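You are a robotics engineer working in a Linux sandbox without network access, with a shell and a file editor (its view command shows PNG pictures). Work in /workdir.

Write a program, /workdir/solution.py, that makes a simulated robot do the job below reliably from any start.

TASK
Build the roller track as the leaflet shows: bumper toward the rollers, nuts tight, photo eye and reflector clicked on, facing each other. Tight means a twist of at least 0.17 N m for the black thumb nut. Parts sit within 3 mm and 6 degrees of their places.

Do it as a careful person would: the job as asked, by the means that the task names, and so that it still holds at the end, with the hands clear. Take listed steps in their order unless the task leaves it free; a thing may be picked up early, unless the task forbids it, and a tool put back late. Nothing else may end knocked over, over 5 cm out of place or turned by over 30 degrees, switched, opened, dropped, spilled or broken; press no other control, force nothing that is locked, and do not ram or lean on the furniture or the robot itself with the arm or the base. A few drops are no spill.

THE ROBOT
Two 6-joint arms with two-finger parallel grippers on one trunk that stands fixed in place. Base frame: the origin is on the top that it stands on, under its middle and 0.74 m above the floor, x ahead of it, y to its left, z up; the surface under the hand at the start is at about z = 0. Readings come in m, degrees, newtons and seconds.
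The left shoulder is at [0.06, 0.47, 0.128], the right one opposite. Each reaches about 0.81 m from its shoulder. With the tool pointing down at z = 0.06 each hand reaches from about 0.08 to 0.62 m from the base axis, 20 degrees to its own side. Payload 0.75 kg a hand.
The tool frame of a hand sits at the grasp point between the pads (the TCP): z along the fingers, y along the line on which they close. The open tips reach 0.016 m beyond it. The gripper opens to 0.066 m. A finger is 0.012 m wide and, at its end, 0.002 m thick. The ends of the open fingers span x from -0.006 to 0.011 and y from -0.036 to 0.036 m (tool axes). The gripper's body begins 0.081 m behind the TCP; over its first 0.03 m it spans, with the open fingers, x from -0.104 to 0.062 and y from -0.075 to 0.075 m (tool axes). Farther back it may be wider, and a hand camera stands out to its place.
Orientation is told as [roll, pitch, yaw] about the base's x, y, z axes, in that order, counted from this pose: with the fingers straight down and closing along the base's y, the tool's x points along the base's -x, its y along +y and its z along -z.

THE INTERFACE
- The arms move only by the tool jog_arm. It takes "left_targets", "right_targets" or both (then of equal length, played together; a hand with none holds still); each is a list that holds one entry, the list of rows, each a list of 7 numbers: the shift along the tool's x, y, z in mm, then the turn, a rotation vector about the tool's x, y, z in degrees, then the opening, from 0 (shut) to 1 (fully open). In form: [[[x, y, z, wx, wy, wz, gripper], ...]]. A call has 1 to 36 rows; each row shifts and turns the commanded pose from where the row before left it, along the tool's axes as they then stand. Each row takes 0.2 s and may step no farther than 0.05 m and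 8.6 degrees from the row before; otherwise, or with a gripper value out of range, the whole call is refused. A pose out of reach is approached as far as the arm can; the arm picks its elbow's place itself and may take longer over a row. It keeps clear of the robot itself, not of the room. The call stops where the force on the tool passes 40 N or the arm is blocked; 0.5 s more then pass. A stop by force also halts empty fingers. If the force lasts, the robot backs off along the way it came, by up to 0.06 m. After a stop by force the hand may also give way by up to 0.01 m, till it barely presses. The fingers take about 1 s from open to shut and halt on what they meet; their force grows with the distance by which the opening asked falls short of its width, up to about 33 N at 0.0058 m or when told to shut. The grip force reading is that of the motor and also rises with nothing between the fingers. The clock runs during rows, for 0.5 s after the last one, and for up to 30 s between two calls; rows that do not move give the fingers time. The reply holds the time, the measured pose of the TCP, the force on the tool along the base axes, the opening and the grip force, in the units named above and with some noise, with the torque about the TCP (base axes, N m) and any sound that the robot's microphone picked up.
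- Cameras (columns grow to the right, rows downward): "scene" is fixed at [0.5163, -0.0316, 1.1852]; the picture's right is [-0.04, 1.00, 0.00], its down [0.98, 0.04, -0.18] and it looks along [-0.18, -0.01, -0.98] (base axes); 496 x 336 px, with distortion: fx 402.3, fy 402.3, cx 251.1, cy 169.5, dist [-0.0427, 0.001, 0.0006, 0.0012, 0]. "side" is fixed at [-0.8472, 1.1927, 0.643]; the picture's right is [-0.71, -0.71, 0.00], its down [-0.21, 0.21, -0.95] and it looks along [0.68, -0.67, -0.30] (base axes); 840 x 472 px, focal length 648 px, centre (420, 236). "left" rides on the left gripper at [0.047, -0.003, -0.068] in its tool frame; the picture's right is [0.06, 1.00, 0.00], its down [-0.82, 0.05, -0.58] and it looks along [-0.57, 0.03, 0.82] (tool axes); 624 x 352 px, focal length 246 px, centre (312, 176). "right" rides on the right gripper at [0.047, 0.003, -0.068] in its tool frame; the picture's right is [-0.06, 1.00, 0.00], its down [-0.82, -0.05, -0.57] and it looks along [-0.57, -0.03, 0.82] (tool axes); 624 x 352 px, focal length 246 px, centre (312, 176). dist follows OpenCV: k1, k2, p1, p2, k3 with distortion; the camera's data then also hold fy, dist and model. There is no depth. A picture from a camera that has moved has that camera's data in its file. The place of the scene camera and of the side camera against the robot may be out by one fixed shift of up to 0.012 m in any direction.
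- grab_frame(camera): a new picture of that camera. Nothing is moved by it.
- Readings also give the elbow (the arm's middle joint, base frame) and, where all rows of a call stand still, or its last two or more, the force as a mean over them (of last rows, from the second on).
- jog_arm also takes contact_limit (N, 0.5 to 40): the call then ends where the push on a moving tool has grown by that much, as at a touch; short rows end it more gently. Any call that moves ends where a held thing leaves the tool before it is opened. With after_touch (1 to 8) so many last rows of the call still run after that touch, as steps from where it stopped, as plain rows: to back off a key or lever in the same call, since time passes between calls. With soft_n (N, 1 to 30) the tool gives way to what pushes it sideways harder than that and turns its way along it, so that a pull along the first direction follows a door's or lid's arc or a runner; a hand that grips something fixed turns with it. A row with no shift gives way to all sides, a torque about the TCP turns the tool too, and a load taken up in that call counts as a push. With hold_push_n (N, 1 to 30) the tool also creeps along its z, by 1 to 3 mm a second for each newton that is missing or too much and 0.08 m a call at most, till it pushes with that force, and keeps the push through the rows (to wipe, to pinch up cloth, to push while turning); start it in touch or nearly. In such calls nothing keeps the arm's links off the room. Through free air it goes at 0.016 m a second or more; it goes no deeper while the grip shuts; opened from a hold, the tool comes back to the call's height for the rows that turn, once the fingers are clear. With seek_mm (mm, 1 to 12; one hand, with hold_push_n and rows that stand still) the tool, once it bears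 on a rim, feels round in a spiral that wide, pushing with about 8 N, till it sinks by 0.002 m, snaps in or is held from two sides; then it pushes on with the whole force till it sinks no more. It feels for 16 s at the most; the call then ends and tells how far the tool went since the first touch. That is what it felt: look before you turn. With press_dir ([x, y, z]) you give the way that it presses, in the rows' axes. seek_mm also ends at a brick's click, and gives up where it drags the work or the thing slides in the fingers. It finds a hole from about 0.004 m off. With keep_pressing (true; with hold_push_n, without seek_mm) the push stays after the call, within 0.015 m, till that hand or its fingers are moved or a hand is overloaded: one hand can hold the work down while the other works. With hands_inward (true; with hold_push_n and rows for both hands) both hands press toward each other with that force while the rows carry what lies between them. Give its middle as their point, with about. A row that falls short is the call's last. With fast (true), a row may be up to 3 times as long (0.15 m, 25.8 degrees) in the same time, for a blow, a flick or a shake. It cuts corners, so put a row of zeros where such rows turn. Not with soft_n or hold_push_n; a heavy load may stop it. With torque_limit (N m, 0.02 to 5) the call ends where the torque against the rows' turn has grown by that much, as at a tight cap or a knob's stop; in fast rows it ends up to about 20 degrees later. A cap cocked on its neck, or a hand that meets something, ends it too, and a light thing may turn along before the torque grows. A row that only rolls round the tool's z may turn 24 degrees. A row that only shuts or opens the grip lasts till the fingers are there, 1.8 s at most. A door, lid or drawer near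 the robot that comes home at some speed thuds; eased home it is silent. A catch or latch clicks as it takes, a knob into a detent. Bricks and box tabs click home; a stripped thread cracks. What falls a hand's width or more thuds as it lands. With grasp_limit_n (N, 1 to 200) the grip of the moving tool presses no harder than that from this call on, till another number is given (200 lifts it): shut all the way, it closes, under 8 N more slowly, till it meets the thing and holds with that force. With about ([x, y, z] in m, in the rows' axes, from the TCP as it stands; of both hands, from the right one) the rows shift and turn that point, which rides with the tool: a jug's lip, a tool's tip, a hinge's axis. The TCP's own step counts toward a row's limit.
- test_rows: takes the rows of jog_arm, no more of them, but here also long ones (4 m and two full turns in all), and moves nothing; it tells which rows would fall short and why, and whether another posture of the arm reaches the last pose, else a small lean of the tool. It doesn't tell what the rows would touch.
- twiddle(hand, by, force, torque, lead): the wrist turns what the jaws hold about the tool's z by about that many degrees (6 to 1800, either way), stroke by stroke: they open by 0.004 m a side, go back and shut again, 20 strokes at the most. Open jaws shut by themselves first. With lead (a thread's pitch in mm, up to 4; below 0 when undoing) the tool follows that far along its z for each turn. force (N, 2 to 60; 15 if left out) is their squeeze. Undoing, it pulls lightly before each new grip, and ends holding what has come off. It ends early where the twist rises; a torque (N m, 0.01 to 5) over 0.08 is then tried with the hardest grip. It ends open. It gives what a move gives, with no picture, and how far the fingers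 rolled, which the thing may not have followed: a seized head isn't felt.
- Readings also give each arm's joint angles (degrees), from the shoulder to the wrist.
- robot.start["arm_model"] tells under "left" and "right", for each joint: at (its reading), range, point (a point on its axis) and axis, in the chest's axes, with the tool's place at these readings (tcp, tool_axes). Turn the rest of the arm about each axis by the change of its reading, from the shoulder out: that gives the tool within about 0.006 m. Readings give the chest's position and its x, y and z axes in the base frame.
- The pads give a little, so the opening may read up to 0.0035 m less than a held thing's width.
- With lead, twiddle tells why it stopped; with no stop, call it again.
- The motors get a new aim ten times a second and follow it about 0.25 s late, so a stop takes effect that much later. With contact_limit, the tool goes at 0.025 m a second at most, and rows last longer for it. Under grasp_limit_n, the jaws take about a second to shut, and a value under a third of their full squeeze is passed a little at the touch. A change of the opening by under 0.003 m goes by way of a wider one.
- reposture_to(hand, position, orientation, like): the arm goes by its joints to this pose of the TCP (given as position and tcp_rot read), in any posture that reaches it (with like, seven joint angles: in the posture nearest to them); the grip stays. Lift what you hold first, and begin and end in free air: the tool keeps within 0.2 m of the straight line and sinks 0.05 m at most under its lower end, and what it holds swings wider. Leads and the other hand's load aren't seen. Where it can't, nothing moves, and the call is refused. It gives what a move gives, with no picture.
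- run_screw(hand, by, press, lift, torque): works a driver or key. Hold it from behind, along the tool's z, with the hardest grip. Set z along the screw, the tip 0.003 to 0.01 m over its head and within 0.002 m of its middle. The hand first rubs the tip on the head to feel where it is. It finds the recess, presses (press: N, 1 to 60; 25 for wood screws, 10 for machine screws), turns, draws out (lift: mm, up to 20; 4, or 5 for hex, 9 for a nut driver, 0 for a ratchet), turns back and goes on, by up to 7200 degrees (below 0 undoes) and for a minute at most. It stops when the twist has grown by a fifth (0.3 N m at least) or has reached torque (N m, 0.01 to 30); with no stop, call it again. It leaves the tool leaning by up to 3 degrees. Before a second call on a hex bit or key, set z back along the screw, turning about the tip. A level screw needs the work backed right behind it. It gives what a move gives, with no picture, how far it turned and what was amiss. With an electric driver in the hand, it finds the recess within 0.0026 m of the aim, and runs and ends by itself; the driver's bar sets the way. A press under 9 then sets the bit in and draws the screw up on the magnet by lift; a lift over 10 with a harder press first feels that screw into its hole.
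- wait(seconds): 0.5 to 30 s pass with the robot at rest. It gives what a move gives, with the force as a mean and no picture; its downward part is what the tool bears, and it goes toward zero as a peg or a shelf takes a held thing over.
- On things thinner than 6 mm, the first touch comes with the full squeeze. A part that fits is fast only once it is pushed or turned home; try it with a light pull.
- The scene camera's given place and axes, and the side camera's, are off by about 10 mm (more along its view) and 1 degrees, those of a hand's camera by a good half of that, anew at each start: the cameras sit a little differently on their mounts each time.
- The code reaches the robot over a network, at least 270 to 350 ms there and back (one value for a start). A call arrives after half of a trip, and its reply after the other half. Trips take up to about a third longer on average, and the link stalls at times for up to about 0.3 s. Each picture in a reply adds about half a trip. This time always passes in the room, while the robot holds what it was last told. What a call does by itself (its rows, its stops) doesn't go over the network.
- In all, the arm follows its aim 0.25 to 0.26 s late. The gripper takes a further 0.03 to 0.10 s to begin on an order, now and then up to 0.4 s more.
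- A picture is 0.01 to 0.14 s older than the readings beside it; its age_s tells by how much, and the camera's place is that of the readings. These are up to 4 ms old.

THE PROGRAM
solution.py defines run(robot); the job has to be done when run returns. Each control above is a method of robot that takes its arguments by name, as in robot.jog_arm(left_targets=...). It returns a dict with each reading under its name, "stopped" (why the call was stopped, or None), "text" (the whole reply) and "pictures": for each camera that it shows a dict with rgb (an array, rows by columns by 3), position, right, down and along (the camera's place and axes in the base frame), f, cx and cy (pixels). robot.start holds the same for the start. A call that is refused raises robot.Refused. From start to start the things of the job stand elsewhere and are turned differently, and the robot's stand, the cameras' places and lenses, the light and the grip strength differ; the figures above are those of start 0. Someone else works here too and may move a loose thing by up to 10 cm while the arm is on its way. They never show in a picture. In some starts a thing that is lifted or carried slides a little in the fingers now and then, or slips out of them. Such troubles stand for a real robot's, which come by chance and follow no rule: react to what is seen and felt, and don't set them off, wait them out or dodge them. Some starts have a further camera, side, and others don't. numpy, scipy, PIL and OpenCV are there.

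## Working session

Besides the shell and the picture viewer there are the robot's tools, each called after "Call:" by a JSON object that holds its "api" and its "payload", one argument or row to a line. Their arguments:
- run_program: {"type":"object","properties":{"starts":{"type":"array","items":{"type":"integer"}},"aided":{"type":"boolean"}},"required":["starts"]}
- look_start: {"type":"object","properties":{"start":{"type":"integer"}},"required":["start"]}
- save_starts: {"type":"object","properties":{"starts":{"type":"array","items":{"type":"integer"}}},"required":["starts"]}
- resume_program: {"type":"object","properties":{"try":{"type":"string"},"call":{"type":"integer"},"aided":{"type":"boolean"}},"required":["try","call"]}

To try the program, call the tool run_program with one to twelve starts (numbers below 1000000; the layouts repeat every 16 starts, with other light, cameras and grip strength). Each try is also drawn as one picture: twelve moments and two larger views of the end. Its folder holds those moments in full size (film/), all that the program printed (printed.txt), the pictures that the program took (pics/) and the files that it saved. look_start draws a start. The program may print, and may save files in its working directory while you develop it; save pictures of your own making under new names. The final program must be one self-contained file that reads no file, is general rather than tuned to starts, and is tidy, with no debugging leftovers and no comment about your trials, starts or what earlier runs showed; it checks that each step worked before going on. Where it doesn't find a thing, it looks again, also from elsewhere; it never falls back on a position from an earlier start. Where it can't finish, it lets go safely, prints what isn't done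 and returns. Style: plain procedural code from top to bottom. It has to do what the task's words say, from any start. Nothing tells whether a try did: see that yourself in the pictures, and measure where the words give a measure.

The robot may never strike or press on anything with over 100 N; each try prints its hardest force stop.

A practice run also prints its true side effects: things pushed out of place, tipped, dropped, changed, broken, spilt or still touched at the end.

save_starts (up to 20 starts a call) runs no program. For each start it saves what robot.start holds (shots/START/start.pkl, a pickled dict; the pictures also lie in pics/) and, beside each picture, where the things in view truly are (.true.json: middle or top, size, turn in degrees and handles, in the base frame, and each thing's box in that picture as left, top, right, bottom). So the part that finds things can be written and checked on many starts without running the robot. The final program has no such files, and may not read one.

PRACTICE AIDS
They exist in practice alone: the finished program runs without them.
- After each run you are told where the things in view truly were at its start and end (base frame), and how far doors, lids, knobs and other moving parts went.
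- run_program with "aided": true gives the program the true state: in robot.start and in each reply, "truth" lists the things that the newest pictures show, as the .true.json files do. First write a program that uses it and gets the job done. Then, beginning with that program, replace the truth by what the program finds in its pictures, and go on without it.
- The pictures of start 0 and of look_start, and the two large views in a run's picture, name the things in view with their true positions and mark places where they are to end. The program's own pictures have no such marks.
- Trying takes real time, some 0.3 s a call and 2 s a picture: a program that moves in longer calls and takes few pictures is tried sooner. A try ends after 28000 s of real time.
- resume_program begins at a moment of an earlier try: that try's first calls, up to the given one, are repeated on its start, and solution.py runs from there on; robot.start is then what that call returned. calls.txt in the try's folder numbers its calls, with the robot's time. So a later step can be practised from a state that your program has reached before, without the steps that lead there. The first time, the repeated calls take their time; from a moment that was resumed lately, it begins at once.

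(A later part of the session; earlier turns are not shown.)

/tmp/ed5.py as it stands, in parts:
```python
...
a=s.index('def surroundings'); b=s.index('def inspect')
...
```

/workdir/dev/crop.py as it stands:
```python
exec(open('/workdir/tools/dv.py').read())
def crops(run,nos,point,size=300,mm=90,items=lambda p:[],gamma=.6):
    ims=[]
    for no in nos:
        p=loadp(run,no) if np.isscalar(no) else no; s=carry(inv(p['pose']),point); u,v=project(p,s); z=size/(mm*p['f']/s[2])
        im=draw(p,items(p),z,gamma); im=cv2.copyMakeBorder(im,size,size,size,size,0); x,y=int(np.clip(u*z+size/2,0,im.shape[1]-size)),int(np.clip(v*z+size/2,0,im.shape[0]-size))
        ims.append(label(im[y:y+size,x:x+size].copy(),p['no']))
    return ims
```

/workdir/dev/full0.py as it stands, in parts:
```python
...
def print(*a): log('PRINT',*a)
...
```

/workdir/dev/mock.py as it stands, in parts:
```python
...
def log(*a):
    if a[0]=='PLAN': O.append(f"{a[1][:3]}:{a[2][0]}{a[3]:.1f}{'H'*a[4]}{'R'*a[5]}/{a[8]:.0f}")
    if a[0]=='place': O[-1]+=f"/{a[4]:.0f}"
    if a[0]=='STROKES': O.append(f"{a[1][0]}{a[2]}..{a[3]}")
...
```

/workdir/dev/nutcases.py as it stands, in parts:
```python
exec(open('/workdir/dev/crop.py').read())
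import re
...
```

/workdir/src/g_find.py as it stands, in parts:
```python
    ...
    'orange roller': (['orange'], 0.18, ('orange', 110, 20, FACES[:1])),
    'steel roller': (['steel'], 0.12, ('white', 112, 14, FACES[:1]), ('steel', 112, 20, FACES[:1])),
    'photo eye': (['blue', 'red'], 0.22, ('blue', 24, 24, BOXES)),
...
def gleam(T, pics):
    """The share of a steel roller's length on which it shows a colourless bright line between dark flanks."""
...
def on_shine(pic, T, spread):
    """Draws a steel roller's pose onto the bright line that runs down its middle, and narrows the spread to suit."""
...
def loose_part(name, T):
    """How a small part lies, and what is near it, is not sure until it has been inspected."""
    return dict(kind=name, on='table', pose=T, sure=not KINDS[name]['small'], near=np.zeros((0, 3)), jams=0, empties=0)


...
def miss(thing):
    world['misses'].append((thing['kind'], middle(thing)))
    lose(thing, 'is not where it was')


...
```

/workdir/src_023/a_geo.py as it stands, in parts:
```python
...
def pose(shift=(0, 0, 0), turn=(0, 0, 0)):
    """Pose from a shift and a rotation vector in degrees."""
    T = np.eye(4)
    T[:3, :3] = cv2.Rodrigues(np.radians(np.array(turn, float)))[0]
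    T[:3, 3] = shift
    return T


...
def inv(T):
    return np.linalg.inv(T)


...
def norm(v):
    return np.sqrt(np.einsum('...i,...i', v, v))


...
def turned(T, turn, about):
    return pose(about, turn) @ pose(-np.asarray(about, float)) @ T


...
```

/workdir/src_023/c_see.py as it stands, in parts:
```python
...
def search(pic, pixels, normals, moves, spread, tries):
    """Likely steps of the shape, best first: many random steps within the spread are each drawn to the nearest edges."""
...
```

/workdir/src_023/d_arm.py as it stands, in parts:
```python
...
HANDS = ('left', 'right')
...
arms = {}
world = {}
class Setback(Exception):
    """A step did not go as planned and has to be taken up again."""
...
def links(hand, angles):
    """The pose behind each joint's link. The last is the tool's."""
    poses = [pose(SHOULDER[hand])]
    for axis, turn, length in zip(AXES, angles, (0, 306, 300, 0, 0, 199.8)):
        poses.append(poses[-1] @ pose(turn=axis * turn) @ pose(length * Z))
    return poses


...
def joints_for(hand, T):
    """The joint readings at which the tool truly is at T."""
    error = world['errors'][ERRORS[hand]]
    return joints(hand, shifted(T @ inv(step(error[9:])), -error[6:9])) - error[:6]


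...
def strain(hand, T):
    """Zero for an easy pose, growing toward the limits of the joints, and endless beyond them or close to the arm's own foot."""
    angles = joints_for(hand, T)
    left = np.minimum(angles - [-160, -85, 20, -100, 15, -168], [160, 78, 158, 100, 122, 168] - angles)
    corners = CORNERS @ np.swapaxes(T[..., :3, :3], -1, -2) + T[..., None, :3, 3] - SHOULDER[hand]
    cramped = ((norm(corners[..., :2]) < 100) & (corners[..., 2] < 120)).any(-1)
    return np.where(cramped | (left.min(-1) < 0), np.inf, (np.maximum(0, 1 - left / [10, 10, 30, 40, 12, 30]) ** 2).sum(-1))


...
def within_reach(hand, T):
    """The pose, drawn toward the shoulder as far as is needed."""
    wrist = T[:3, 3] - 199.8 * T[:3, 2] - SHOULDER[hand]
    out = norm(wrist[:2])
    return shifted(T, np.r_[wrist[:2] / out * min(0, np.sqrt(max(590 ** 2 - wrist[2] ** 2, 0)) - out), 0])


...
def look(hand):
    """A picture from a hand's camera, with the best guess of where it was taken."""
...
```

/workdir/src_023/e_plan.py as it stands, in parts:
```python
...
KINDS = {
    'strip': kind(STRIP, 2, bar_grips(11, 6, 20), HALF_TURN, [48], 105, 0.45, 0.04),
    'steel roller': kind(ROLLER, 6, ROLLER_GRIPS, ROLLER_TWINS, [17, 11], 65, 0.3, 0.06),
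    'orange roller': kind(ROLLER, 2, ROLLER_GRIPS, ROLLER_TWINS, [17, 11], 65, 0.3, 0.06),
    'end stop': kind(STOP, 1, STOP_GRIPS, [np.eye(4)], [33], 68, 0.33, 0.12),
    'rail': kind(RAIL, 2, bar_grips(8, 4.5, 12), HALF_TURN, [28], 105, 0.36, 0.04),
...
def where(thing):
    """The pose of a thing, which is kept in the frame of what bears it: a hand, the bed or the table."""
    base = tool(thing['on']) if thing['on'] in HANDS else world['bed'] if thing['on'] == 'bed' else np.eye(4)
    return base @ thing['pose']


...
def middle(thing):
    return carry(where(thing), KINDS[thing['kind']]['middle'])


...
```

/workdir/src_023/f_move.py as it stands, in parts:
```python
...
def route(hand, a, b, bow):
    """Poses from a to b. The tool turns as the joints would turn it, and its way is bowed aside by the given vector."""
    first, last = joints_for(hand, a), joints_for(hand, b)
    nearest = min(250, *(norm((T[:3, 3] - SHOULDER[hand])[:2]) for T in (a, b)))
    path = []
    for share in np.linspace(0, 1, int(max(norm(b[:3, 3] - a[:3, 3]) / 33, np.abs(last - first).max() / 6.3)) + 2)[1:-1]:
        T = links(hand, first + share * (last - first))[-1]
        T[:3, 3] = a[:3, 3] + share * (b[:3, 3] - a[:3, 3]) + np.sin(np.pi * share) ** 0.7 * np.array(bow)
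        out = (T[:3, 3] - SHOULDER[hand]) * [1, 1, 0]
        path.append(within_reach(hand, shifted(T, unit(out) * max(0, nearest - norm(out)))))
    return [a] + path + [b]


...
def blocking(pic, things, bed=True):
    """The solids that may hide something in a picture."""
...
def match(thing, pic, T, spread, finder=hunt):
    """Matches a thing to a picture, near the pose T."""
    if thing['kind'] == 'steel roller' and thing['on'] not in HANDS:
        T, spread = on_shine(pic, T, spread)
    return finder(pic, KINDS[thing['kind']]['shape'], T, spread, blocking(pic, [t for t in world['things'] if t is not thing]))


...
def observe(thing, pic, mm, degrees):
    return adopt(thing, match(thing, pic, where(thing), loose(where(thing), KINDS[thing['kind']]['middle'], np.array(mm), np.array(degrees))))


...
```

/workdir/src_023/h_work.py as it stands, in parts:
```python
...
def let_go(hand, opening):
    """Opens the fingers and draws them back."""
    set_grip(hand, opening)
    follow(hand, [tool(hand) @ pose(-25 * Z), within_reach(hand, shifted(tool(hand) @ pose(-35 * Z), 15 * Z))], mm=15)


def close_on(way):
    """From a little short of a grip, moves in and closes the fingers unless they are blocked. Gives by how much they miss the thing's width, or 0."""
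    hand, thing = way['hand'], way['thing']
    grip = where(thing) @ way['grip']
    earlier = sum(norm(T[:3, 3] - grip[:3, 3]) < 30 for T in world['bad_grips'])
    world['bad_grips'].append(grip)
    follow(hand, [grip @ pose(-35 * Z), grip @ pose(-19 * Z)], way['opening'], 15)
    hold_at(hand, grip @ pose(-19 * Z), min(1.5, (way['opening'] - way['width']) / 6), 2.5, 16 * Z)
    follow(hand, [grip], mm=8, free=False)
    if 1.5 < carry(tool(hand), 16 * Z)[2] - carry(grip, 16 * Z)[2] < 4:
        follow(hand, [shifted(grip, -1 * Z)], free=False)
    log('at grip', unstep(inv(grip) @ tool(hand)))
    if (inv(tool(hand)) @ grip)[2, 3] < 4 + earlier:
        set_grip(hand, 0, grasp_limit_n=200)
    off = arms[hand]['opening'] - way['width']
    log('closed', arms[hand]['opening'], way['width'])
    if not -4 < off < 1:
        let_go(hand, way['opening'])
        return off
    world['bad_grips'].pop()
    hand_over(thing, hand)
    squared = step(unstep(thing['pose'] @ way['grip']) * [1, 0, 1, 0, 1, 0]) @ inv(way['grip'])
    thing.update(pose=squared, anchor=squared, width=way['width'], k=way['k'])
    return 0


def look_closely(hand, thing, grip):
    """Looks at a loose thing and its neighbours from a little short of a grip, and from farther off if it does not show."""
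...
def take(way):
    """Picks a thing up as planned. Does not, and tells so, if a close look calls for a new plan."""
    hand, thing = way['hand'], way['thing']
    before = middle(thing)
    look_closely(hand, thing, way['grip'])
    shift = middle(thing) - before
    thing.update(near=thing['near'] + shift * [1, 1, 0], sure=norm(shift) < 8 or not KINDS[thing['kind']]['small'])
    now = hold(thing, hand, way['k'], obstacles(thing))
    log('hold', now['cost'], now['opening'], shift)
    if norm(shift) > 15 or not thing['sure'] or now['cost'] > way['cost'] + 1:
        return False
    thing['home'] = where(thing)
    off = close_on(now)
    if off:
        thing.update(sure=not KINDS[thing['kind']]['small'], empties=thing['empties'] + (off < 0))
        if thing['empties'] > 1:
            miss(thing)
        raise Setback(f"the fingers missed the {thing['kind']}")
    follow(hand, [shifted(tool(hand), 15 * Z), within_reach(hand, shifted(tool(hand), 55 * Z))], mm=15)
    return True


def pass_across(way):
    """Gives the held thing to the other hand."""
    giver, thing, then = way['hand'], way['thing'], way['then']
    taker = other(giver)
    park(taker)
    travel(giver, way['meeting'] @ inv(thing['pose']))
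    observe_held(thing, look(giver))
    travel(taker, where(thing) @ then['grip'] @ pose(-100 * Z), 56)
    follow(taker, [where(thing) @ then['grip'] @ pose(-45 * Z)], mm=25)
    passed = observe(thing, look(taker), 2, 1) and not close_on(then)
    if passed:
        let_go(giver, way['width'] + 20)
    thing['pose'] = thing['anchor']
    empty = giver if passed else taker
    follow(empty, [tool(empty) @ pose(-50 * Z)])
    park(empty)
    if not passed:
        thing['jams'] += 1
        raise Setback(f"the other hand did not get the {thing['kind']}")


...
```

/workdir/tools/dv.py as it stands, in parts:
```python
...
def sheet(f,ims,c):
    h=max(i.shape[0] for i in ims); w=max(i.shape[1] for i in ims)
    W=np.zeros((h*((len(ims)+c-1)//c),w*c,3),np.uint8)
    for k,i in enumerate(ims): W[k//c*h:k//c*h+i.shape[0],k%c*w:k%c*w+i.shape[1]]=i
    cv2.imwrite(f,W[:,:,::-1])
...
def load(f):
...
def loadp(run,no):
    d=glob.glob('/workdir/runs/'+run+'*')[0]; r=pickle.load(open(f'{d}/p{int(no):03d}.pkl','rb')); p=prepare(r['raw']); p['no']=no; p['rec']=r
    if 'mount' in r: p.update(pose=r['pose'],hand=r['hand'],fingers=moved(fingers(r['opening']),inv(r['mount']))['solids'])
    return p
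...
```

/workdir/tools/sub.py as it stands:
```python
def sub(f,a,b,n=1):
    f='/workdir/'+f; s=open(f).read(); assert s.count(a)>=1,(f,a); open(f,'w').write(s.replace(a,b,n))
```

```bash
cd /workdir && python - <<'E'
exec(open('tools/sub.py').read())
sub('src/g_find.py',"(['steel'], 0.12, ('white', 112","(['steel'], 0.15, ('white', 112")
sub('src/f_move.py','''    if thing['kind'] == 'steel roller' and thing['on'] not in HANDS:
        T, spread = on_shine(pic, T, spread)
    return finder(pic, KINDS[thing['kind']]['shape'], T, spread, blocking(pic, [t for t in world['things'] if t is not thing]))
''','''    shiny = thing['kind'] == 'steel roller' and thing['on'] not in HANDS
    if shiny:
        T, spread = on_shine(pic, T, spread)
    fit = finder(pic, KINDS[thing['kind']]['shape'], T, spread, blocking(pic, [t for t in world['things'] if t is not thing]))
    return dict(fit, match=fit['match'] * min(1, gleam(fit['pose'], [pic]) / 0.6)) if shiny else fit
''')
sub('src/f_move.py','''        T[:3, 3] = a[:3, 3] + share * (b[:3, 3] - a[:3, 3]) + np.sin(np.pi * share) ** 0.7 * np.array(bow)
''','''        line = a[:3, 3] + share * (b[:3, 3] - a[:3, 3])
        T[:3, 3] = (line if abs(last[0] - first[0]) < 130 else [*T[:2, 3], line[2]]) + np.sin(np.pi * share) ** 0.7 * np.array(bow)
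''')
sub('src/f_move.py','''The tool turns as the joints would turn it, and its way is bowed aside by the given vector."""''','''The tool turns as the joints would turn it. Its way is straight, except in a wide swing, and then bowed aside by the given vector."""''')
sub('src/d_arm.py',"[-160, -85, 20, -100, 15, -168], [160, 78,","[-135, -85, 20, -100, 15, -168], [135, 78,")
sub('src/d_arm.py','''    """The pose, drawn toward the shoulder as far as is needed."""
''','''    """The pose, tipped outward and drawn toward the shoulder as far as is needed."""
    angles = joints_for(hand, T)
    T = turned(T, -links(hand, angles)[5][:3, 1] * max(0, angles[4] - 121), T[:3, 3])
''')
sub('src/h_work.py','''    thing['home'] = where(thing)
    off = close_on(now)
    if off:
        thing.update(sure=not KINDS[thing['kind']]['small'], empties=thing['empties'] + (off < 0))
        if thing['empties'] > 1:
            miss(thing)
        raise Setback(f"the fingers missed the {thing['kind']}")
''','''    thing.update(home=where(thing), sure=not KINDS[thing['kind']]['small'], tries=thing['tries'] + 1)
    if not close_on(now):
        raise Setback(f"the fingers missed the {thing['kind']}")
    thing.update(sure=True, tries=0)
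''')
sub('src/h_work.py','''    before = middle(thing)
    look_closely(hand, thing, way['grip'])
''','''    if thing['tries'] > 2:
        miss(thing)
    before = middle(thing)
    look_closely(hand, thing, way['grip'])
''')
sub('src/h_work.py','''closes the fingers unless they are blocked. Gives by how much they miss the thing's width, or 0."""''','''closes the fingers unless they are blocked. Tells whether they hold the thing."""''')
sub('src/h_work.py','''    off = arms[hand]['opening'] - way['width']
    log('closed', arms[hand]['opening'], way['width'])
    if not -4 < off < 1:
        let_go(hand, way['opening'])
        return off
''','''    log('closed', arms[hand]['opening'], way['width'])
    if not -4 < arms[hand]['opening'] - way['width'] < 1:
        let_go(hand, way['opening'])
        return False
''')
sub('src/h_work.py','''width=way['width'], k=way['k'])
    return 0
''','''width=way['width'], k=way['k'])
    return True
''')
sub('src/h_work.py',"observe(thing, look(taker), 2, 1) and not close_on(then)","observe(thing, look(taker), 2, 1) and close_on(then)")
sub('src/g_find.py',"jams=0, empties=0)","jams=0, tries=0)")
E
grep -n "empties" -r src dev/mock.py; grep -h "DROP\|PRINT\|FAILED\|CRASH\|STRAY\|INSPECT" runs/023_start34/log.txt | cut -c1-260
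```

```text
dev/mock.py:51:    for t in world['things']: t.update(sure=True,jams=0,empties=0,near=np.zeros((0,3)))
[0 0s] DROPS [['roller', 1], ['nut', 0], ['roller', 0]]
[117 306s] DROP steel roller at [291.93  -3.11 115.14] in bed [  1.57  54.15 115.14]
[119 309s] PRINT fit the steel roller: the steel roller slipped out of the fingers
[127 336s] STRAY steel roller [324.  62.] 145.3846153846154 True (np.float64(0.15), array([328.4 ,  62.92,  19.58]), array([-0.17,  0.02,  0.99]))
[134 358s] STRAY steel roller [  20. -130.] 0.0 False (np.float64(0.02), array([  20., -130.,   14.]), array([0., 0., 1.]))
[142 387s] STRAY steel roller [270. 100.] 145.3846153846154 True (np.float64(0.08), array([267.29,  97.15,  48.59]), array([0.13, 0.01, 0.99]))
[149 409s] STRAY steel roller [ -46. -128.] 0.0 False (np.float64(0.02), array([ -46., -128.,   14.]), array([0., 0., 1.]))
[160 458s] DROP steel roller at [393.79  47.81 117.34] in bed [-100.55    2.49  117.34]
[162 461s] PRINT fit the steel roller: the steel roller slipped out of the fingers
[173 497s] STRAY steel roller [406.  40.] 69.23076923076923 True (np.float64(0.14), array([392.61,  47.24,  34.33]), array([-0.05, -0.  ,  1.  ]))
[180 518s] STRAY steel roller [330. 560.] 100.0 False (np.float64(0.02), array([330., 560.,  14.]), array([0., 0., 1.]))
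[187 543s] STRAY steel roller [  20. -130.] 0.0 False (np.float64(0.01), array([  20., -130.,   14.]), array([0., 0., 1.]))
[195 568s] STRAY steel roller [374. 560.] 90.0 False (np.float64(0.03), array([374., 560.,  14.]), array([0., 0., 1.]))
[272 727s] PRINT fit the steel roller: the steel roller slipped out of the fingers
[287 768s] PRINT fit the steel roller: the steel roller slipped out of the fingers
[303 810s] PRINT fit the steel roller: the fingers missed the steel roller
[363 942s] PRINT fit the steel roller: the steel roller slipped out of the fingers
[396 1023s] PRINT fit the orange roller: the orange roller is not where it was
[534 1344s] INSPECT 0.5981487564768487 [-2.39 -0.3  -0.26  0.09  3.    0.32] [ 0.01 -0.    1.  ]
[541 1370s] INSPECT 0.5985602137755602 [ 1.26  1.29 -1.84  3.32 -1.71  1.41] [-0.01 -0.01  1.  ]
[548 1396s] INSPECT 0.6474333510646203 [-0.57  0.6   1.37  7.96  5.46 -0.31] [ 0.01 -0.02  1.  ]
[555 1421s] INSPECT 0.5872555395634684 [ 0.15 -0.86  0.57 -8.51  2.95  0.4 ] [ 0.01 -0.01  1.  ]
[563 1453s] DROP nut at [ 369.15 -118.94  124.61] in bed [-75.46 169.02 124.61]
[565 1456s] PRINT fit the nut: the nut slipped out of the fingers
[577 1498s] INSPECT 0.5021357699107029 [-0.71  0.46  3.59 -2.96 -3.26 -0.17] [-0.01 -0.01 -1.  ]
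[707 1753s] PRINT fit the nut: the nut does not sit in its place
[899 2128s] PRINT fit the nut: the nut has to be looked at and taken anew
[911 2199s] INSPECT 0.5122657561609002 [-0.23  0.82  3.2   0.29 -3.39  0.76] [-0.02 -0.01 -1.  ]
[911 2199s] PRINT fit the nut: the nut has to be looked at and taken anew
[925 2279s] INSPECT 0.5203190716606997 [-1.35  0.34  2.92  0.24 -2.53 -0.06] [ 0.01 -0.01 -1.  ]
[925 2279s] PRINT fit the nut: the nut has to be looked at and taken anew
[939 2359s] INSPECT 0.5116909528198814 [-0.82  0.47  2.78  0.74 -4.78 -1.37] [-0.01 -0.01 -1.  ]
[939 2359s] PRINT fit the nut: the nut has to be looked at and taken anew
[953 2439s] INSPECT 0.5158355087524574 [-1.37  0.33  3.31  1.69 -2.46  0.08] [ 0.01 -0.01 -1.  ]
[953 2439s] PRINT fit the nut: the nut has to be looked at and taken anew
[967 2518s] INSPECT 0.5249611475402189 [-0.93  0.32  3.07 -2.32 -1.41 -0.39] [ 0.01 -0.01 -1.  ]
[967 2518s] PRINT fit the nut: the nut has to be looked at and taken anew
[981 2597s] INSPECT 0.524826764345651 [-1.11  0.66  2.99 -1.94 -0.68 -0.71] [ 0.01 -0.01 -1.  ]
[981 2597s] PRINT fit the nut: the nut has to be looked at and taken anew
[995 2677s] INSPECT 0.5154557315221282 [-0.7   0.79  2.83  0.89 -4.13 -0.04] [-0.01 -0.02 -1.  ]
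[995 2677s] PRINT fit the nut: the nut has to be looked at and taken anew
[1009 2756s] INSPECT 0.5146452343687267 [-1.21  0.47  3.47 -2.91 -0.99 -0.05] [ 0.   -0.02 -1.  ]
[1009 2756s] PRINT fit the nut: the nut has to be looked at and taken anew
[1023 2837s] INSPECT 0.511028978349753 [-1.65  0.41  2.58  1.46 -2.91 -0.21] [ 0.01 -0.01 -1.  ]
[1023 2837s] PRINT fit the nut: the nut has to be looked at and taken anew
[1023 2837s] FAILED fit the nut
[1042 2932s] INSPECT 0.5101526819832778 [-0.89 -0.44  0.54  0.42  0.61  0.09] [0.   0.01 1.  ]
[1072 3008s] INSPECT 0.5068411512397032 [ 0.9  -0.48  0.81  1.42 -6.22 -0.07] [-0.99 -0.01  0.16]
[1090 3048s] PRINT The roller track is built.
```

```bash
cd /workdir && sed -i 's/empties=0/tries=0/' dev/mock.py; for s in 87 88 89 90; do echo == $s; grep -h "DROP \|PRINT\|FAILED\|CRASH\|STRAY" runs/023_start$s/log.txt | sed 's/np.float64//g; s/array//g; s/  */ /g' | cut -c1-190 | uniq -f2 | head -32; done
```

```text
== 87
[141 319s] PRINT fit the steel roller: the fingers missed the steel roller
[252 546s] DROP steel roller at [271.08 -29.11 118.77] in bed [ 86.24 10.41 118.77]
[254 549s] PRINT fit the steel roller: the steel roller slipped out of the fingers
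[262 569s] STRAY steel roller [272. -38.] 13.846153846153847 True ((0.11), ([271.8 , -43.46, 25.4 ]), ([-0.09, -0.01, 1. ]))
[269 597s] STRAY steel roller [ 414. -458.] 0.0 False ((0.01), ([ 414., -458., 14.]), ([0., 0., 1.]))
[275 616s] STRAY steel roller [268. -22.] 34.61538461538461 True ((0.14), ([259.38, -14.82, 33.67]), ([-0.27, 0.01, 0.96]))
[281 635s] STRAY steel roller [334. -18.] 20.76923076923077 True ((0.06), ([338.16, -23.66, 43.92]), ([ 0.54, -0.15, 0.83]))
[286 657s] PRINT fit the steel roller: the steel roller is not where it was
[294 678s] STRAY steel roller [272. -38.] 13.846153846153847 True ((0.21), ([271.42, -28.14, 34.63]), ([ 0.27, -0.01, 0.96]))
[301 706s] STRAY steel roller [ 414. -458.] 0.0 False ((0.01), ([ 414., -458., 14.]), ([0., 0., 1.]))
[308 727s] STRAY steel roller [548. 554.] 90.0 False ((0.02), ([548., 554., 14.]), ([0., 0., 1.]))
[315 750s] STRAY steel roller [268. -22.] 34.61538461538461 True ((0.14), ([258.95, -14.42, 36.18]), ([-0.28, 0.02, 0.96]))
[401 928s] DROP end stop at [305.25 57.59 108.77] in bed [ 0.2 47.22 108.77]
[403 930s] PRINT fit the end stop: the end stop slipped out of the fingers
[412 960s] STRAY end stop [292. 72.] 22.500000000000004 True ((0.19), ([287.61, 78.58, 61.42]), ([ 0.21, -0.6 , 0.77])) ((0.22), ([285.99, 84.75, 34.61]), ([-0.21, -0.97, -0.1 ]))
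[418 981s] STRAY end stop [392. 296.] 0.0 False ((0.06), ([392., 296., 30.]), ([0., 0., 1.])) ((0.15), ([395.65, 285.58, 12.45]), ([-0.01, 1. , -0.09]))
[425 1007s] STRAY end stop [302. 58.] 16.875 True ((0.1), ([302., 58., 44.]), ([0., 0., 1.])) ((0.07), ([306.03, 50.71, 50.69]), ([ 0.22, -0.97, -0.07]))
[431 1028s] STRAY end stop [286. 86.] 16.875 True ((0.13), ([283.45, 88.4 , 56.09]), ([ 0.06, -0.14, 0.99])) ((0.24), ([286.26, 85.08, 25.82]), ([-0.22, -0.98, -0.04]))
[538 1257s] PRINT fit the rail: the rail does not go in
[563 1307s] PRINT fit the rail: the rail does not go home
[570 1332s] PRINT fit the rail: the rail has to be looked at and taken anew
[598 1388s] PRINT fit the rail: the rail does not go home
[615 1425s] PRINT fit the rail: the rail has to be looked at and taken anew
[639 1476s] PRINT fit the rail: the rail does not go home
[656 1512s] PRINT fit the rail: the rail has to be looked at and taken anew
[681 1565s] PRINT fit the rail: the rail does not go home
[681 1565s] FAILED fit the rail
[916 2061s] DROP nut at [341.11 125.71 123.52] in bed [-67.45 84.25 123.52]
[918 2064s] PRINT fit the nut: the nut slipped out of the fingers
[926 2086s] STRAY nut [324. 488.] 0.0 False ((0.09), ([324. , 488. , 14.68]), ([0. , 0.71, 0.71]))
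[935 2118s] STRAY nut [432. -40.] 0.0 False ((0.01), ([432. , -40. , 14.68]), ([0. , 0.71, 0.71]))
[943 2147s] STRAY nut [356. 134.] 0.0 True ((0.22), ([361.7 , 130.99, 13.29]), ([ 0.01, 0.08, -1. ]))
== 88
[71 179s] PRINT fit the strip: the strip slipped out of the fingers
[243 553s] DROP steel roller at [275.11 -44.91 117.51] in bed [ 41.98 -25.23 117.51]
[245 556s] PRINT fit the steel roller: the steel roller slipped out of the fingers
[254 583s] STRAY steel roller [ 66. -254.] 59.99999999999999 False ((0.01), ([ 66., -254., 14.]), ([0., 0., 1.]))
[261 610s] STRAY steel roller [278. -32.] 13.846153846153847 True ((0.19), ([273.45, -25.7 , 32.7 ]), ([ 0.28, -0.03, 0.96]))
[268 637s] STRAY steel roller [ 326. -560.] 50.0 False ((0.01), ([ 326., -560., 14.]), ([0., 0., 1.]))
[274 656s] STRAY steel roller [ 350. -560.] 20.0 False ((0.01), ([ 350., -560., 14.]), ([0., 0., 1.]))
[279 671s] PRINT fit the steel roller: the steel roller is not where it was
[287 698s] STRAY steel roller [ 334. -554.] 173.0769230769231 False ((0.01), ([ 334., -554., 14.]), ([0., 0., 1.]))
[293 717s] STRAY steel roller [ 66. -254.] 59.99999999999999 False ((0.01), ([ 66., -254., 14.]), ([0., 0., 1.]))
[300 744s] STRAY steel roller [278. -32.] 13.846153846153847 True ((0.17), ([273.67, -24.68, 33.08]), ([ 0.29, -0.04, 0.96]))
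[308 775s] STRAY steel roller [ -36. -560.] 41.53846153846154 False ((0.03), ([ -36., -560., 14.]), ([0., 0., 1.]))
[310 782s] PRINT fit the steel roller: the right arm does not get there
[324 799s] FAILED fit the steel roller
[326 801s] PRINT clear: the right arm does not get there
[344 837s] PRINT fit the steel roller: the right arm does not get there
[362 856s] FAILED fit the steel roller
[364 858s] PRINT clear: the right arm does not get there
[491 1109s] PRINT fit the end stop: the end stop does not go in
[541 1196s] PRINT fit the end stop: the end stop has to be looked at and taken anew
[596 1303s] PRINT fit the end stop: the end stop does not go in
[649 1396s] PRINT fit the end stop: the end stop has to be looked at and taken anew
[693 1498s] DROP rail at [357.1 27.98 116.82] in bed [-27.17 61.11 116.82]
[695 1502s] PRINT fit the rail: the rail slipped out of the fingers
[703 1526s] STRAY rail [308. 370.] 171.94029850746273 False ((0.01), ([308., 370., 11.]), ([0., 1., 0.]))
[712 1562s] STRAY rail [374. 28.] 102.08955223880598 True ((0.15), ([362.93, 29.62, 45.31]), ([ 0.01, -0.01, 1. ]))
[718 1583s] STRAY rail [334. 558.] 96.71641791044777 False ((0.01), ([334., 558., 10.]), ([0., 0., 1.]))
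[724 1602s] STRAY rail [316. 552.] 85.97014925373136 False ((0.01), ([316., 552., 10.]), ([0., 0., 1.]))
[738 1634s] PRINT fit the rail: the rail does not go home
[754 1665s] PRINT fit the rail: the rail has to be looked at and taken anew
[780 1718s] PRINT fit the rail: the rail does not go home
[795 1749s] PRINT fit the rail: the rail has to be looked at and taken anew
== 89
[94 233s] DROP strip at [253.16 45.08 121.03] in bed [-32.07 -61.63 121.03]
[96 236s] PRINT fit the strip: the strip slipped out of the fingers
[104 260s] STRAY strip [224. 24.] 105.51724137931035 True ((0.2), ([230.16, 34.89, 24.41]), ([-0.08, -0.33, 0.94]))
[110 281s] STRAY strip [404. 500.] 9.310344827586206 False ((0.01), ([404., 500., 14.]), ([ 0., 0., -1.]))
[116 301s] STRAY strip [330. 560.] 96.20689655172414 False ((0.05), ([330., 560., 11.]), ([ 0., -1., -0.]))
[122 322s] STRAY strip [312. 558.] 83.79310344827586 False ((0.03), ([312., 558., 14.]), ([0., 0., 1.]))
[176 446s] PRINT fit the strip: the strip is not where it was
[184 471s] STRAY strip [224. 24.] 105.51724137931035 True ((0.27), ([218.55, 11.38, 23.76]), ([0.09, 0.32, 0.94]))
[190 492s] STRAY strip [404. 500.] 9.310344827586206 False ((0.01), ([404., 500., 14.]), ([0., 0., 1.]))
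[197 514s] STRAY strip [ 262. -162.] 93.10344827586206 True ((0.08), ([ 262., -162., 43.]), ([ 0., 0., -1.]))
[204 543s] STRAY strip [218. 116.] 93.10344827586206 True ((0.04), ([218., 116., 43.]), ([0., 0., 1.]))
[209 562s] PRINT fit the strip: the strip is not where it was
[217 591s] STRAY strip [224. 24.] 105.51724137931035 True ((0.27), ([221.79, 10.41, 23.85]), ([0.08, 0.31, 0.95]))
[223 612s] STRAY strip [402. 500.] 9.310344827586206 False ((0.01), ([402., 500., 14.]), ([ 0., 0., -1.]))
[230 639s] STRAY strip [218. 116.] 93.10344827586206 True ((0.03), ([218., 116., 28.]), ([0., 0., 1.]))
[236 660s] STRAY strip [416. 484.] 18.620689655172413 False ((0.01), ([416., 484., 11.]), ([ 0., -1., -0.]))
[288 782s] PRINT fit the strip: the fingers missed the strip
[301 816s] PRINT fit the strip: the strip is not where it was
[309 844s] STRAY strip [218. 24.] 108.62068965517241 True ((0.22), ([224.45, 34.68, 23.45]), ([-0.08, -0.27, 0.96]))
[315 864s] STRAY strip [406. 502.] 9.310344827586206 False ((0.01), ([406., 502., 14.]), ([0., 0., 1.]))
[321 885s] STRAY strip [268. 548.] 3.1034482758620685 False ((0.01), ([268., 548., 11.]), ([ 0., -1., -0.]))
[327 904s] STRAY strip [430. 558.] 3.1034482758620685 False ((0.02), ([430., 558., 14.]), ([ 0., 0., -1.]))
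[353 958s] CRASH Traceback (most recent call last):
[353 958s] FAILED fit the strip
[354 962s] PRINT Not done: fit the strip; fit the steel roller; fit the steel roller; fit the steel roller; fit the steel roller; fit the steel roller; fit the steel roller; fit the orange r
== 90
[116 271s] PRINT fit the steel roller: the steel roller slipped out of the fingers
[183 425s] DROP steel roller at [327.39 -33.59 121.76] in bed [-19.46 14.51 121.76]
[185 428s] PRINT fit the steel roller: the steel roller slipped out of the fingers
[193 450s] STRAY steel roller [332. -32.] 138.46153846153845 True ((0.16), ([336.48, -29.31, 24.59]), ([ 0.02, -0. , 1. ]))
[200 477s] STRAY steel roller [ 414. -352.] 90.0 False ((0.11), ([ 414., -352., 14.]), ([0., 0., 1.]))
[206 496s] STRAY steel roller [ 398. -340.] 90.0 False ((0.08), ([ 398., -340., 14.]), ([0., 0., 1.]))
[212 513s] STRAY steel roller [348. -24.] 110.76923076923077 True ((0.07), ([348., -24., 58.]), ([0., 0., 1.]))
[267 644s] PRINT fit the steel roller: the steel roller is not where it was
[285 688s] DROP steel roller at [ 368.64 -147.52 119.31] in bed [ 93.32 59.54 119.31]
[287 690s] PRINT fit the steel roller: the steel roller slipped out of the fingers
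[296 715s] STRAY steel roller [ 388. -148.] 0.0 True ((0.22), ([ 408.82, -146.06, 46.67]), ([-0.06, -0.03, 1. ]))
[302 736s] STRAY steel roller [ 148. -332.] 50.0 False ((0.37), ([ 145.51, -325.1 , 9.59]), ([-0.01, -0. , 1. ]))
[336 891s] PRINT fit the steel roller: the fingers missed the steel roller
[343 932s] PRINT fit the steel roller: stopped in row 1 (right hand): the force on the tool passed its limit at 47 N (the readings are from after the stop); the commanded pose is now the mea
[356 982s] PRINT fit the steel roller: the fingers missed the steel roller
[360 1018s] PRINT fit the steel roller: the steel roller has to be looked at and taken anew
[370 1073s] STRAY steel roller [ 354. -144.] 170.0 True ((0.21), ([ 367.11, -142.79, 35.64]), ([ 0.32, -0.01, 0.95]))
[376 1093s] STRAY steel roller [ 320. -132.] 173.0769230769231 True ((0.26), ([ 298.86, -129.6 , 37.05]), ([ 0.32, -0.02, 0.95]))
[382 1113s] STRAY steel roller [ 380. -130.] 20.0 True ((0.08), ([ 379.29, -133.77, 29.99]), ([ 0.12, -0. , 0.99]))
[388 1132s] STRAY steel roller [ 450. -152.] 0.0 False ((0.03), ([ 450., -152., 14.]), ([0., 0., 1.]))
[399 1163s] PRINT fit the steel roller: the fingers missed the steel roller
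[412 1191s] PRINT fit the steel roller: the steel roller is not where it was
[422 1214s] STRAY steel roller [ 322. -132.] 160.0 True ((0.25), ([ 306.74, -132.23, 35.89]), ([ 0.32, -0.02, 0.95]))
[428 1234s] STRAY steel roller [ 386. -148.] 170.0 True ((0.09), ([ 380.38, -153.8 , 10.97]), ([-0.13, 0. , 0.99]))
[434 1254s] STRAY steel roller [ 318. -154.] 20.0 True ((0.07), ([ 318., -154., 58.]), ([0., 0., 1.]))
[440 1274s] STRAY steel roller [ 374. -118.] 40.0 True ((0.04), ([ 373.02, -116.76, 33.51]), ([ 0.06, -0. , 1. ]))
[452 1302s] PRINT fit the steel roller: the fingers missed the steel roller
[454 1305s] PRINT fit the steel roller: the right arm does not get there
[459 1312s] FAILED fit the steel roller
[462 1316s] PRINT clear: the right arm does not get there
[496 1397s] PRINT fit the orange roller: the right hand does not come to its place
[502 1431s] PRINT fit the orange roller: the orange roller has to be looked at and taken anew
```

```bash
cd /workdir && for s in 91 68 70 94; do echo == $s; grep -h "DROP \|PRINT\|FAILED\|CRASH\|STRAY" runs/023_start$s/log.txt | sed 's/np.float64//g; s/array//g; s/  */ /g' | cut -c1-190 | uniq -f2 | grep -v "stopped in row" | head -34; done
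```

```text
== 91
[282 826s] PRINT fit the steel roller: the fingers missed the steel roller
[333 1226s] FAILED fit the steel roller
[375 1325s] DROP orange roller at [ 317.66 -139.37 118.35] in bed [123.45 -1.07 118.35]
[377 1328s] PRINT fit the orange roller: the orange roller slipped out of the fingers
[385 1348s] STRAY orange roller [ 300. -298.] 90.0 False ((0.02), ([ 300., -298., 14.]), ([0., 0., 1.]))
[391 1367s] STRAY orange roller [ 330. -146.] 0.0 True ((0.11), ([ 325.28, -144.8 , 51.51]), ([0.21, 0. , 0.98]))
[397 1386s] STRAY orange roller [ 284. -126.] 90.0 True ((0.12), ([ 291.37, -106.07, 26.71]), ([ 0.05, -0.05, 1. ]))
[403 1406s] STRAY orange roller [ 340. -126.] 150.0 True ((0.05), ([ 340., -126., 58.]), ([0., 0., 1.]))
[487 1574s] PRINT fit the orange roller: no orange roller was found
[495 1616s] STRAY orange roller [ 300. -298.] 90.0 False ((0.02), ([ 300., -298., 14.]), ([0., 0., 1.]))
[501 1636s] STRAY orange roller [ 330. -146.] 0.0 True ((0.1), ([ 337.36, -141.31, 67.44]), ([-0.07, 0. , 1. ]))
[508 1660s] STRAY orange roller [304. 560.] 100.0 False ((0.02), ([304., 560., 14.]), ([0., 0., 1.]))
[515 1686s] STRAY orange roller [358. 480.] 110.0 False ((0.02), ([358., 480., 14.]), ([0., 0., 1.]))
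[598 1830s] PRINT fit the orange roller: no orange roller was found
[606 1870s] STRAY orange roller [ 300. -298.] 90.0 False ((0.01), ([ 300., -298., 14.]), ([0., 0., 1.]))
[612 1889s] STRAY orange roller [ 330. -146.] 0.0 True ((0.2), ([ 345.4 , -150.94, 27.29]), ([-0.02, -0.04, 1. ]))
[619 1913s] STRAY orange roller [384. 510.] 10.0 False ((0.01), ([384., 510., 14.]), ([0., 0., 1.]))
[626 1937s] STRAY orange roller [ 342. -560.] 160.0 False ((0.01), ([ 342., -560., 14.]), ([0., 0., 1.]))
[630 1952s] PRINT fit the orange roller: the orange roller is not where it was
[638 1974s] STRAY orange roller [ 300. -298.] 90.0 False ((0.02), ([ 300., -298., 14.]), ([0., 0., 1.]))
[644 1993s] STRAY orange roller [ 330. -146.] 0.0 True ((0.1), ([ 325.64, -145.33, 52.87]), ([0.22, 0. , 0.98]))
[651 2019s] STRAY orange roller [ 342. -560.] 160.0 False ((0.01), ([ 342., -560., 14.]), ([0., 0., 1.]))
[658 2040s] STRAY orange roller [352. 504.] 100.0 False ((0.02), ([352., 504., 14.]), ([0., 0., 1.]))
[659 2046s] CRASH Traceback (most recent call last):
[659 2046s] FAILED fit the orange roller
[668 2067s] PRINT fit the end stop: the end stop slipped out of the fingers
[698 2155s] DROP end stop at [ 314.89 -163.84 109.56] in bed [146.94 -3.14 109.56]
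[700 2157s] PRINT fit the end stop: the end stop slipped out of the fingers
[708 2177s] STRAY end stop [ 330. -172.] 0.0 True ((0.12), ([ 323.44, -168.56, 56.53]), ([-0.23, 0.05, 0.97])) ((0.11), ([ 326.8 , -171.79, 49.92]), ([ 0.1 , 0.99, -0.14]))
[715 2205s] STRAY end stop [440. 214.] 0.0 False ((0.07), ([440., 214., 30.]), ([0., 0., 1.])) ((0.12), ([438.32, 207.97, 5. ]), ([ 0.01, 1. , -0.04]))
[722 2226s] STRAY end stop [ 334. -184.] 174.375 True ((0.12), ([ 333.16, -185.92, 25.84]), ([-0.17, -0.22, 0.96])) ((0.08), ([ 327.88, -190.86, 46.48]), ([-0.03, 0.99, 0.11]))
[729 2252s] STRAY end stop [384. 518.] 45.0 False ((0.01), ([384., 518., 30.]), ([0., 0., 1.])) ((0.01), ([384., 518., 10.]), ([0., 1., 0.]))
[812 2416s] PRINT fit the end stop: no end stop was found
[820 2459s] STRAY end stop [ 330. -172.] 0.0 True ((0.12), ([ 329.85, -167.11, 44.55]), ([-0.1 , 0.03, 0.99])) ((0.1), ([ 324.74, -169.7 , 35.26]), ([-0.03, 0.99, -0.14]))
== 68
[204 483s] DROP steel roller at [272.17 -29.38 123.34] in bed [-23.21 8.56 123.34]
[206 486s] PRINT fit the steel roller: the steel roller slipped out of the fingers
[214 510s] STRAY steel roller [272. -48.] 6.923076923076923 True ((0.13), ([272.4 , -55.46, 35.49]), ([-0.19, 0. , 0.98]))
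[223 546s] STRAY steel roller [420. -38.] 70.0 False ((0.01), ([420., -38., 14.]), ([0., 0., 1.]))
[230 567s] STRAY steel roller [338. -40.] 6.923076923076923 True ((0.1), ([343.06, -43.1 , 9.12]), ([-0.05, 0. , 1. ]))
[236 587s] STRAY steel roller [400. -98.] 62.30769230769231 False ((0.0), ([400., -98., 14.]), ([0., 0., 1.]))
[248 615s] DROP steel roller at [263.71 -38.22 120.95] in bed [-14.7 0.81 120.95]
[250 618s] PRINT fit the steel roller: the steel roller slipped out of the fingers
[259 645s] STRAY steel roller [278. -20.] 0.0 True ((0.08), ([277.88, -23.41, 55.1 ]), ([ 0.15, -0.01, 0.99]))
[268 681s] STRAY steel roller [420. -38.] 70.0 False ((0.01), ([420., -38., 14.]), ([0., 0., 1.]))
[275 702s] STRAY steel roller [220. -22.] 0.0 True ((0.06), ([220., -22., 58.]), ([0., 0., 1.]))
[285 740s] STRAY steel roller [348. 0.] 27.692307692307693 True ((0.05), ([348., 0., 13.]), ([0., 0., 1.]))
[343 870s] PRINT fit the steel roller: the steel roller does not sit in its place
[390 952s] PRINT fit the steel roller: the steel roller does not go in
[437 1045s] PRINT fit the steel roller: the steel roller has to be looked at and taken anew
[451 1091s] PRINT fit the steel roller: the steel roller is not where it was
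[500 1197s] CRASH Traceback (most recent call last):
[500 1197s] FAILED fit the steel roller
[675 1581s] PRINT fit the rail: the rail does not go home
[694 1621s] PRINT fit the rail: the rail has to be looked at and taken anew
[748 1721s] PRINT fit the rail: the rail does not go home
[768 1766s] PRINT fit the rail: the rail has to be looked at and taken anew
[819 1867s] PRINT fit the rail: the rail does not go in
[834 1896s] PRINT fit the rail: the rail does not go home
[840 1911s] PRINT fit the rail: the rail has to be looked at and taken anew
[865 1966s] PRINT fit the rail: the rail does not go home
[865 1966s] FAILED fit the rail
[1349 2953s] DROP reflector at [313.89 -63.29 122.75] in bed [ 10.61 52.74 122.75]
[1351 2956s] PRINT fit the reflector: the reflector slipped out of the fingers
[1359 2983s] STRAY reflector [ 90. 132.] 0.0 False ((0.06), ([ 90. , 132. , 12.55]), ([-1., 0., 0.]))
[1366 3005s] STRAY reflector [312. -38.] 0.0 True ((0.2), ([325. , -39.27, 57.23]), ([-0.99, -0.09, -0.12]))
[1373 3034s] STRAY reflector [342. 542.] 0.0 False ((0.15), ([342. , 542. , 21.7]), ([0., 0., 1.]))
[1380 3058s] STRAY reflector [300. -58.] 0.0 True ((0.21), ([298.11, -58.01, 55.6 ]), ([-0.25, 0.97, 0.03]))
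[1471 3288s] PRINT fit the reflector: the reflector is not where it was
== 70
[72 188s] DROP strip at [335.31 70.95 120.84] in bed [ 14.41 34.43 120.84]
[74 191s] PRINT fit the strip: the strip slipped out of the fingers
[82 218s] STRAY strip [358. 308.] 0.0 False ((0.04), ([358., 308., 11.]), ([ 0., -1., -0.]))
[89 244s] STRAY strip [348. 64.] 55.86206896551724 True ((0.28), ([335.21, 67.16, 30.02]), ([-0.01, -0. , 1. ]))
[95 265s] STRAY strip [344. 542.] 49.655172413793096 False ((0.02), ([344., 542., 11.]), ([0., 1., 0.]))
[102 292s] STRAY strip [312. 422.] 93.10344827586206 False ((0.05), ([312., 422., 14.]), ([0., 0., 1.]))
[214 536s] DROP steel roller at [377.84 40.71 121.73] in bed [ 54.19 0.67 121.73]
[216 539s] PRINT fit the steel roller: the steel roller slipped out of the fingers
[225 566s] STRAY steel roller [388. 36.] 96.92307692307693 True ((0.22), ([399.07, 39.1 , 30.59]), ([-0.18, 0.01, 0.98]))
[232 588s] STRAY steel roller [ 416. -282.] 90.0 False ((0.05), ([ 416., -282., 14.]), ([0., 0., 1.]))
[239 612s] STRAY steel roller [372. 32.] 117.6923076923077 True ((0.25), ([376.74, 39.86, 27.73]), ([0.04, 0.09, 0.99]))
[248 642s] STRAY steel roller [396. -30.] 96.92307692307693 True ((0.05), ([386.35, -31.24, 68.99]), ([-0.06, -0. , 1. ]))
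[312 769s] DROP steel roller at [325.95 9.91 119.94] in bed [ -0.38 -25.92 119.94]
[314 772s] PRINT fit the steel roller: the steel roller slipped out of the fingers
[322 796s] STRAY steel roller [284. 20.] 96.92307692307693 True ((0.19), ([277.04, 23. , 32.48]), ([-0.24, -0.03, 0.97]))
[329 817s] STRAY steel roller [ 494. -280.] 90.0 False ((0.14), ([ 494., -280., 14.]), ([0., 0., 1.]))
[335 837s] STRAY steel roller [290. -46.] 90.0 True ((0.07), ([288.25, -40.8 , 62.78]), ([ 0.1 , -0.01, 1. ]))
[342 864s] STRAY steel roller [ 490. -214.] 103.84615384615385 False ((0.03), ([ 490., -214., 14.]), ([0., 0., 1.]))
[463 1240s] PRINT fit the steel roller: the left hand does not come to its place
[506 1441s] FAILED fit the steel roller
[1137 2697s] PRINT The roller track is built.
== 94
[143 321s] DROP steel roller at [321.46 103.2 118.7 ] in bed [-55.13 8.78 118.7 ]
[145 324s] PRINT fit the steel roller: the steel roller slipped out of the fingers
[153 348s] STRAY steel roller [322. 138.] 0.0 True ((0.16), ([320.59, 140.87, 31.48]), ([ 0.01, -0.01, 1. ]))
[160 369s] STRAY steel roller [ 408. -240.] 90.0 False ((0.05), ([ 408., -240., 14.]), ([0., 0., 1.]))
[167 395s] STRAY steel roller [ 330. -560.] 50.0 False ((0.01), ([ 330., -560., 14.]), ([0., 0., 1.]))
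[173 415s] STRAY steel roller [ 296. -560.] 159.23076923076923 False ((0.02), ([ 296., -560., 14.]), ([0., 0., 1.]))
[408 885s] DROP rail at [361.56 199.23 117.85] in bed [-150.86 49.09 117.85]
[410 888s] PRINT fit the rail: the rail slipped out of the fingers
[418 909s] STRAY rail [338. 416.] 2.686567164179105 False ((0.01), ([338., 416., 11.]), ([0., 1., 0.]))
[425 935s] STRAY rail [372. 206.] 134.32835820895522 True ((0.22), ([363.01, 202.22, 41.45]), ([-0.18, 0.13, 0.97]))
[431 955s] STRAY rail [292. 526.] 94.02985074626866 False ((0.01), ([292., 526., 10.]), ([0., 0., 1.]))
[437 974s] STRAY rail [310. 500.] 102.08955223880598 False ((0.02), ([310., 500., 10.]), ([0., 0., 1.]))
[453 1005s] PRINT fit the rail: the rail does not go home
[469 1036s] PRINT fit the rail: the rail has to be looked at and taken anew
[493 1088s] PRINT fit the rail: the rail does not go home
[510 1121s] PRINT fit the rail: the rail has to be looked at and taken anew
[592 1278s] PRINT fit the rail: the fingers missed the rail
[682 1518s] PRINT fit the nut: the bed had to be found anew
[978 2056s] DROP nut at [235.85 16.72 122.84] in bed [ 30.84 -74.86 122.84]
[980 2059s] PRINT fit the nut: the nut slipped out of the fingers
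[988 2082s] STRAY nut [112. 92.] 0.0 False ((0.31), ([111.1 , 91.47, 12.68]), ([-0., 1., -0.]))
[995 2103s] STRAY nut [ 224. -344.] 0.0 False ((0.02), ([ 224. , -344. , 10.4]), ([ 0., 0., -1.]))
[1002 2128s] STRAY nut [336. 536.] 0.0 False ((0.01), ([336. , 536. , 14.68]), ([0. , 0.71, 0.71]))
[1008 2147s] STRAY nut [314. 538.] 0.0 False ((0.01), ([314. , 538. , 15.3]), ([0., 1., 0.]))
[1115 2386s] PRINT fit the reflector: the reflector is not where it was
[1177 2542s] PRINT The roller track is built.
```

```bash
cd /workdir && cat > dev/stray.py <<'E'
exec(open('/workdir/tools/dv.py').read())
import re
def cases(pat='023_start*'):
    out=[]
    for d in sorted(glob.glob('/workdir/runs/'+pat)):
        run=d.split('/')[-1]; calls={}
        for f in glob.glob(d+'/p*.pkl'):
            r=pickle.load(open(f,'rb')); calls[r['call']]=r['no']
        ck='01'; prev=0; fresh=False
        for l in open(d+'/log.txt'):
            if l[0]!='[': continue
            n=int(l[1:].split()[0])
            if 'CHECKPOINT' in l: ck=l.split()[-1]
            if 'PRINT' in l: prev=n
            if 'DROP ' in l: fresh=np.array(l.split('at [')[1].split(']')[0].split(),float)
            if 'STRAY' in l:
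                m=re.search(r'STRAY ([a-z ]+) \[([^\]]*)\] ([\d.-]+) (\w+)',l); xy=np.array(m.group(2).split(),float)
                if fresh is not False and m.group(4)=='True' and norm(xy-fresh[:2])<60:
                    out.append(dict(run=run,ck=ck,name=m.group(1),spot=pose((*xy,0),float(m.group(3))*Z),nos=[calls[c] for c in sorted(calls) if prev<c<=n][-3:],call=n)); fresh=False
                prev=n
    return out
def loadcase(c):
    a,w,n=pickle.load(open(f"/workdir/runs/{c['run']}/ck_{c['ck']}.pkl",'rb')); arms.update(a); world.update(w)
    P=[loadp(c['run'],k) for k in c['nos']]
    for p in P:
        F=[f for f in p['rec']['fits'] if f['name']=='BED' and f['match']>.3]
        if F: p['pose']=world['bed']@inv(F[-1]['view'])
        p['blocking']=blocking({},world['things'])
    return P
if sys.argv[0].endswith('stray.py'):
    C=cases(); pickle.dump(C,open('/workdir/dev/strays.pkl','wb'))
    for i,c in enumerate(C): print(i,c['run'],c['ck'],c['name'],c['spot'][:2,3],c['nos'])
E
python dev/stray.py; cat > dev/tmp.py <<'E'
exec(open('/workdir/dev/stray.py').read()); exec(open('/workdir/dev/crop.py').read().split('\n',1)[1])
C=pickle.load(open('dev/strays.pkl','rb')); ims=[]
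for i,c in enumerate(C):
    if 'roller' in c['name']:
        P=loadcase(c); r=crops(c['run'],P,c['spot'][:3,3]+30*Z,300,200,gamma=.8); r+=[r[0]*0]*(3-len(r)); cv2.putText(r[0],f'case {i}',(60,14),0,.5,(0,255,0),1); ims+=r
sheet('v/a.png',ims,6)
E
python dev/tmp.py
```

```text
0 023_start34 03 steel roller [406.  40.] [59, 60, 61]
1 023_start68 06 steel roller [272. -48.] [66, 67, 68]
2 023_start68 06 steel roller [278. -20.] [82, 83, 84]
3 023_start68 18 reflector [312. -38.] [384, 385, 386]
4 023_start70 01 strip [348.  64.] [35, 36, 37]
5 023_start70 05 steel roller [388.  36.] [73, 74, 75]
6 023_start70 07 steel roller [284.  20.] [101, 102, 103]
7 023_start87 08 steel roller [272. -38.] [80, 81, 82]
8 023_start87 11 end stop [292.  72.] [130, 131, 132]
9 023_start87 16 nut [356. 134.] [272, 273, 274]
10 023_start88 07 steel roller [278. -32.] [84, 85, 86]
11 023_start88 12 rail [374.  28.] [224, 225, 226]
12 023_start89 02 strip [224.  24.] [40, 41, 42]
13 023_start90 05 steel roller [332. -32.] [62, 63, 64]
14 023_start90 07 steel roller [ 388. -148.] [95, 96, 97]
15 023_start91 10 orange roller [ 330. -146.] [111, 112, 113]
16 023_start91 11 end stop [ 330. -172.] [250, 251, 252]
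17 023_start94 04 steel roller [322. 138.] [51, 52, 53]
18 023_start94 12 rail [372. 206.] [136, 137, 138]
```

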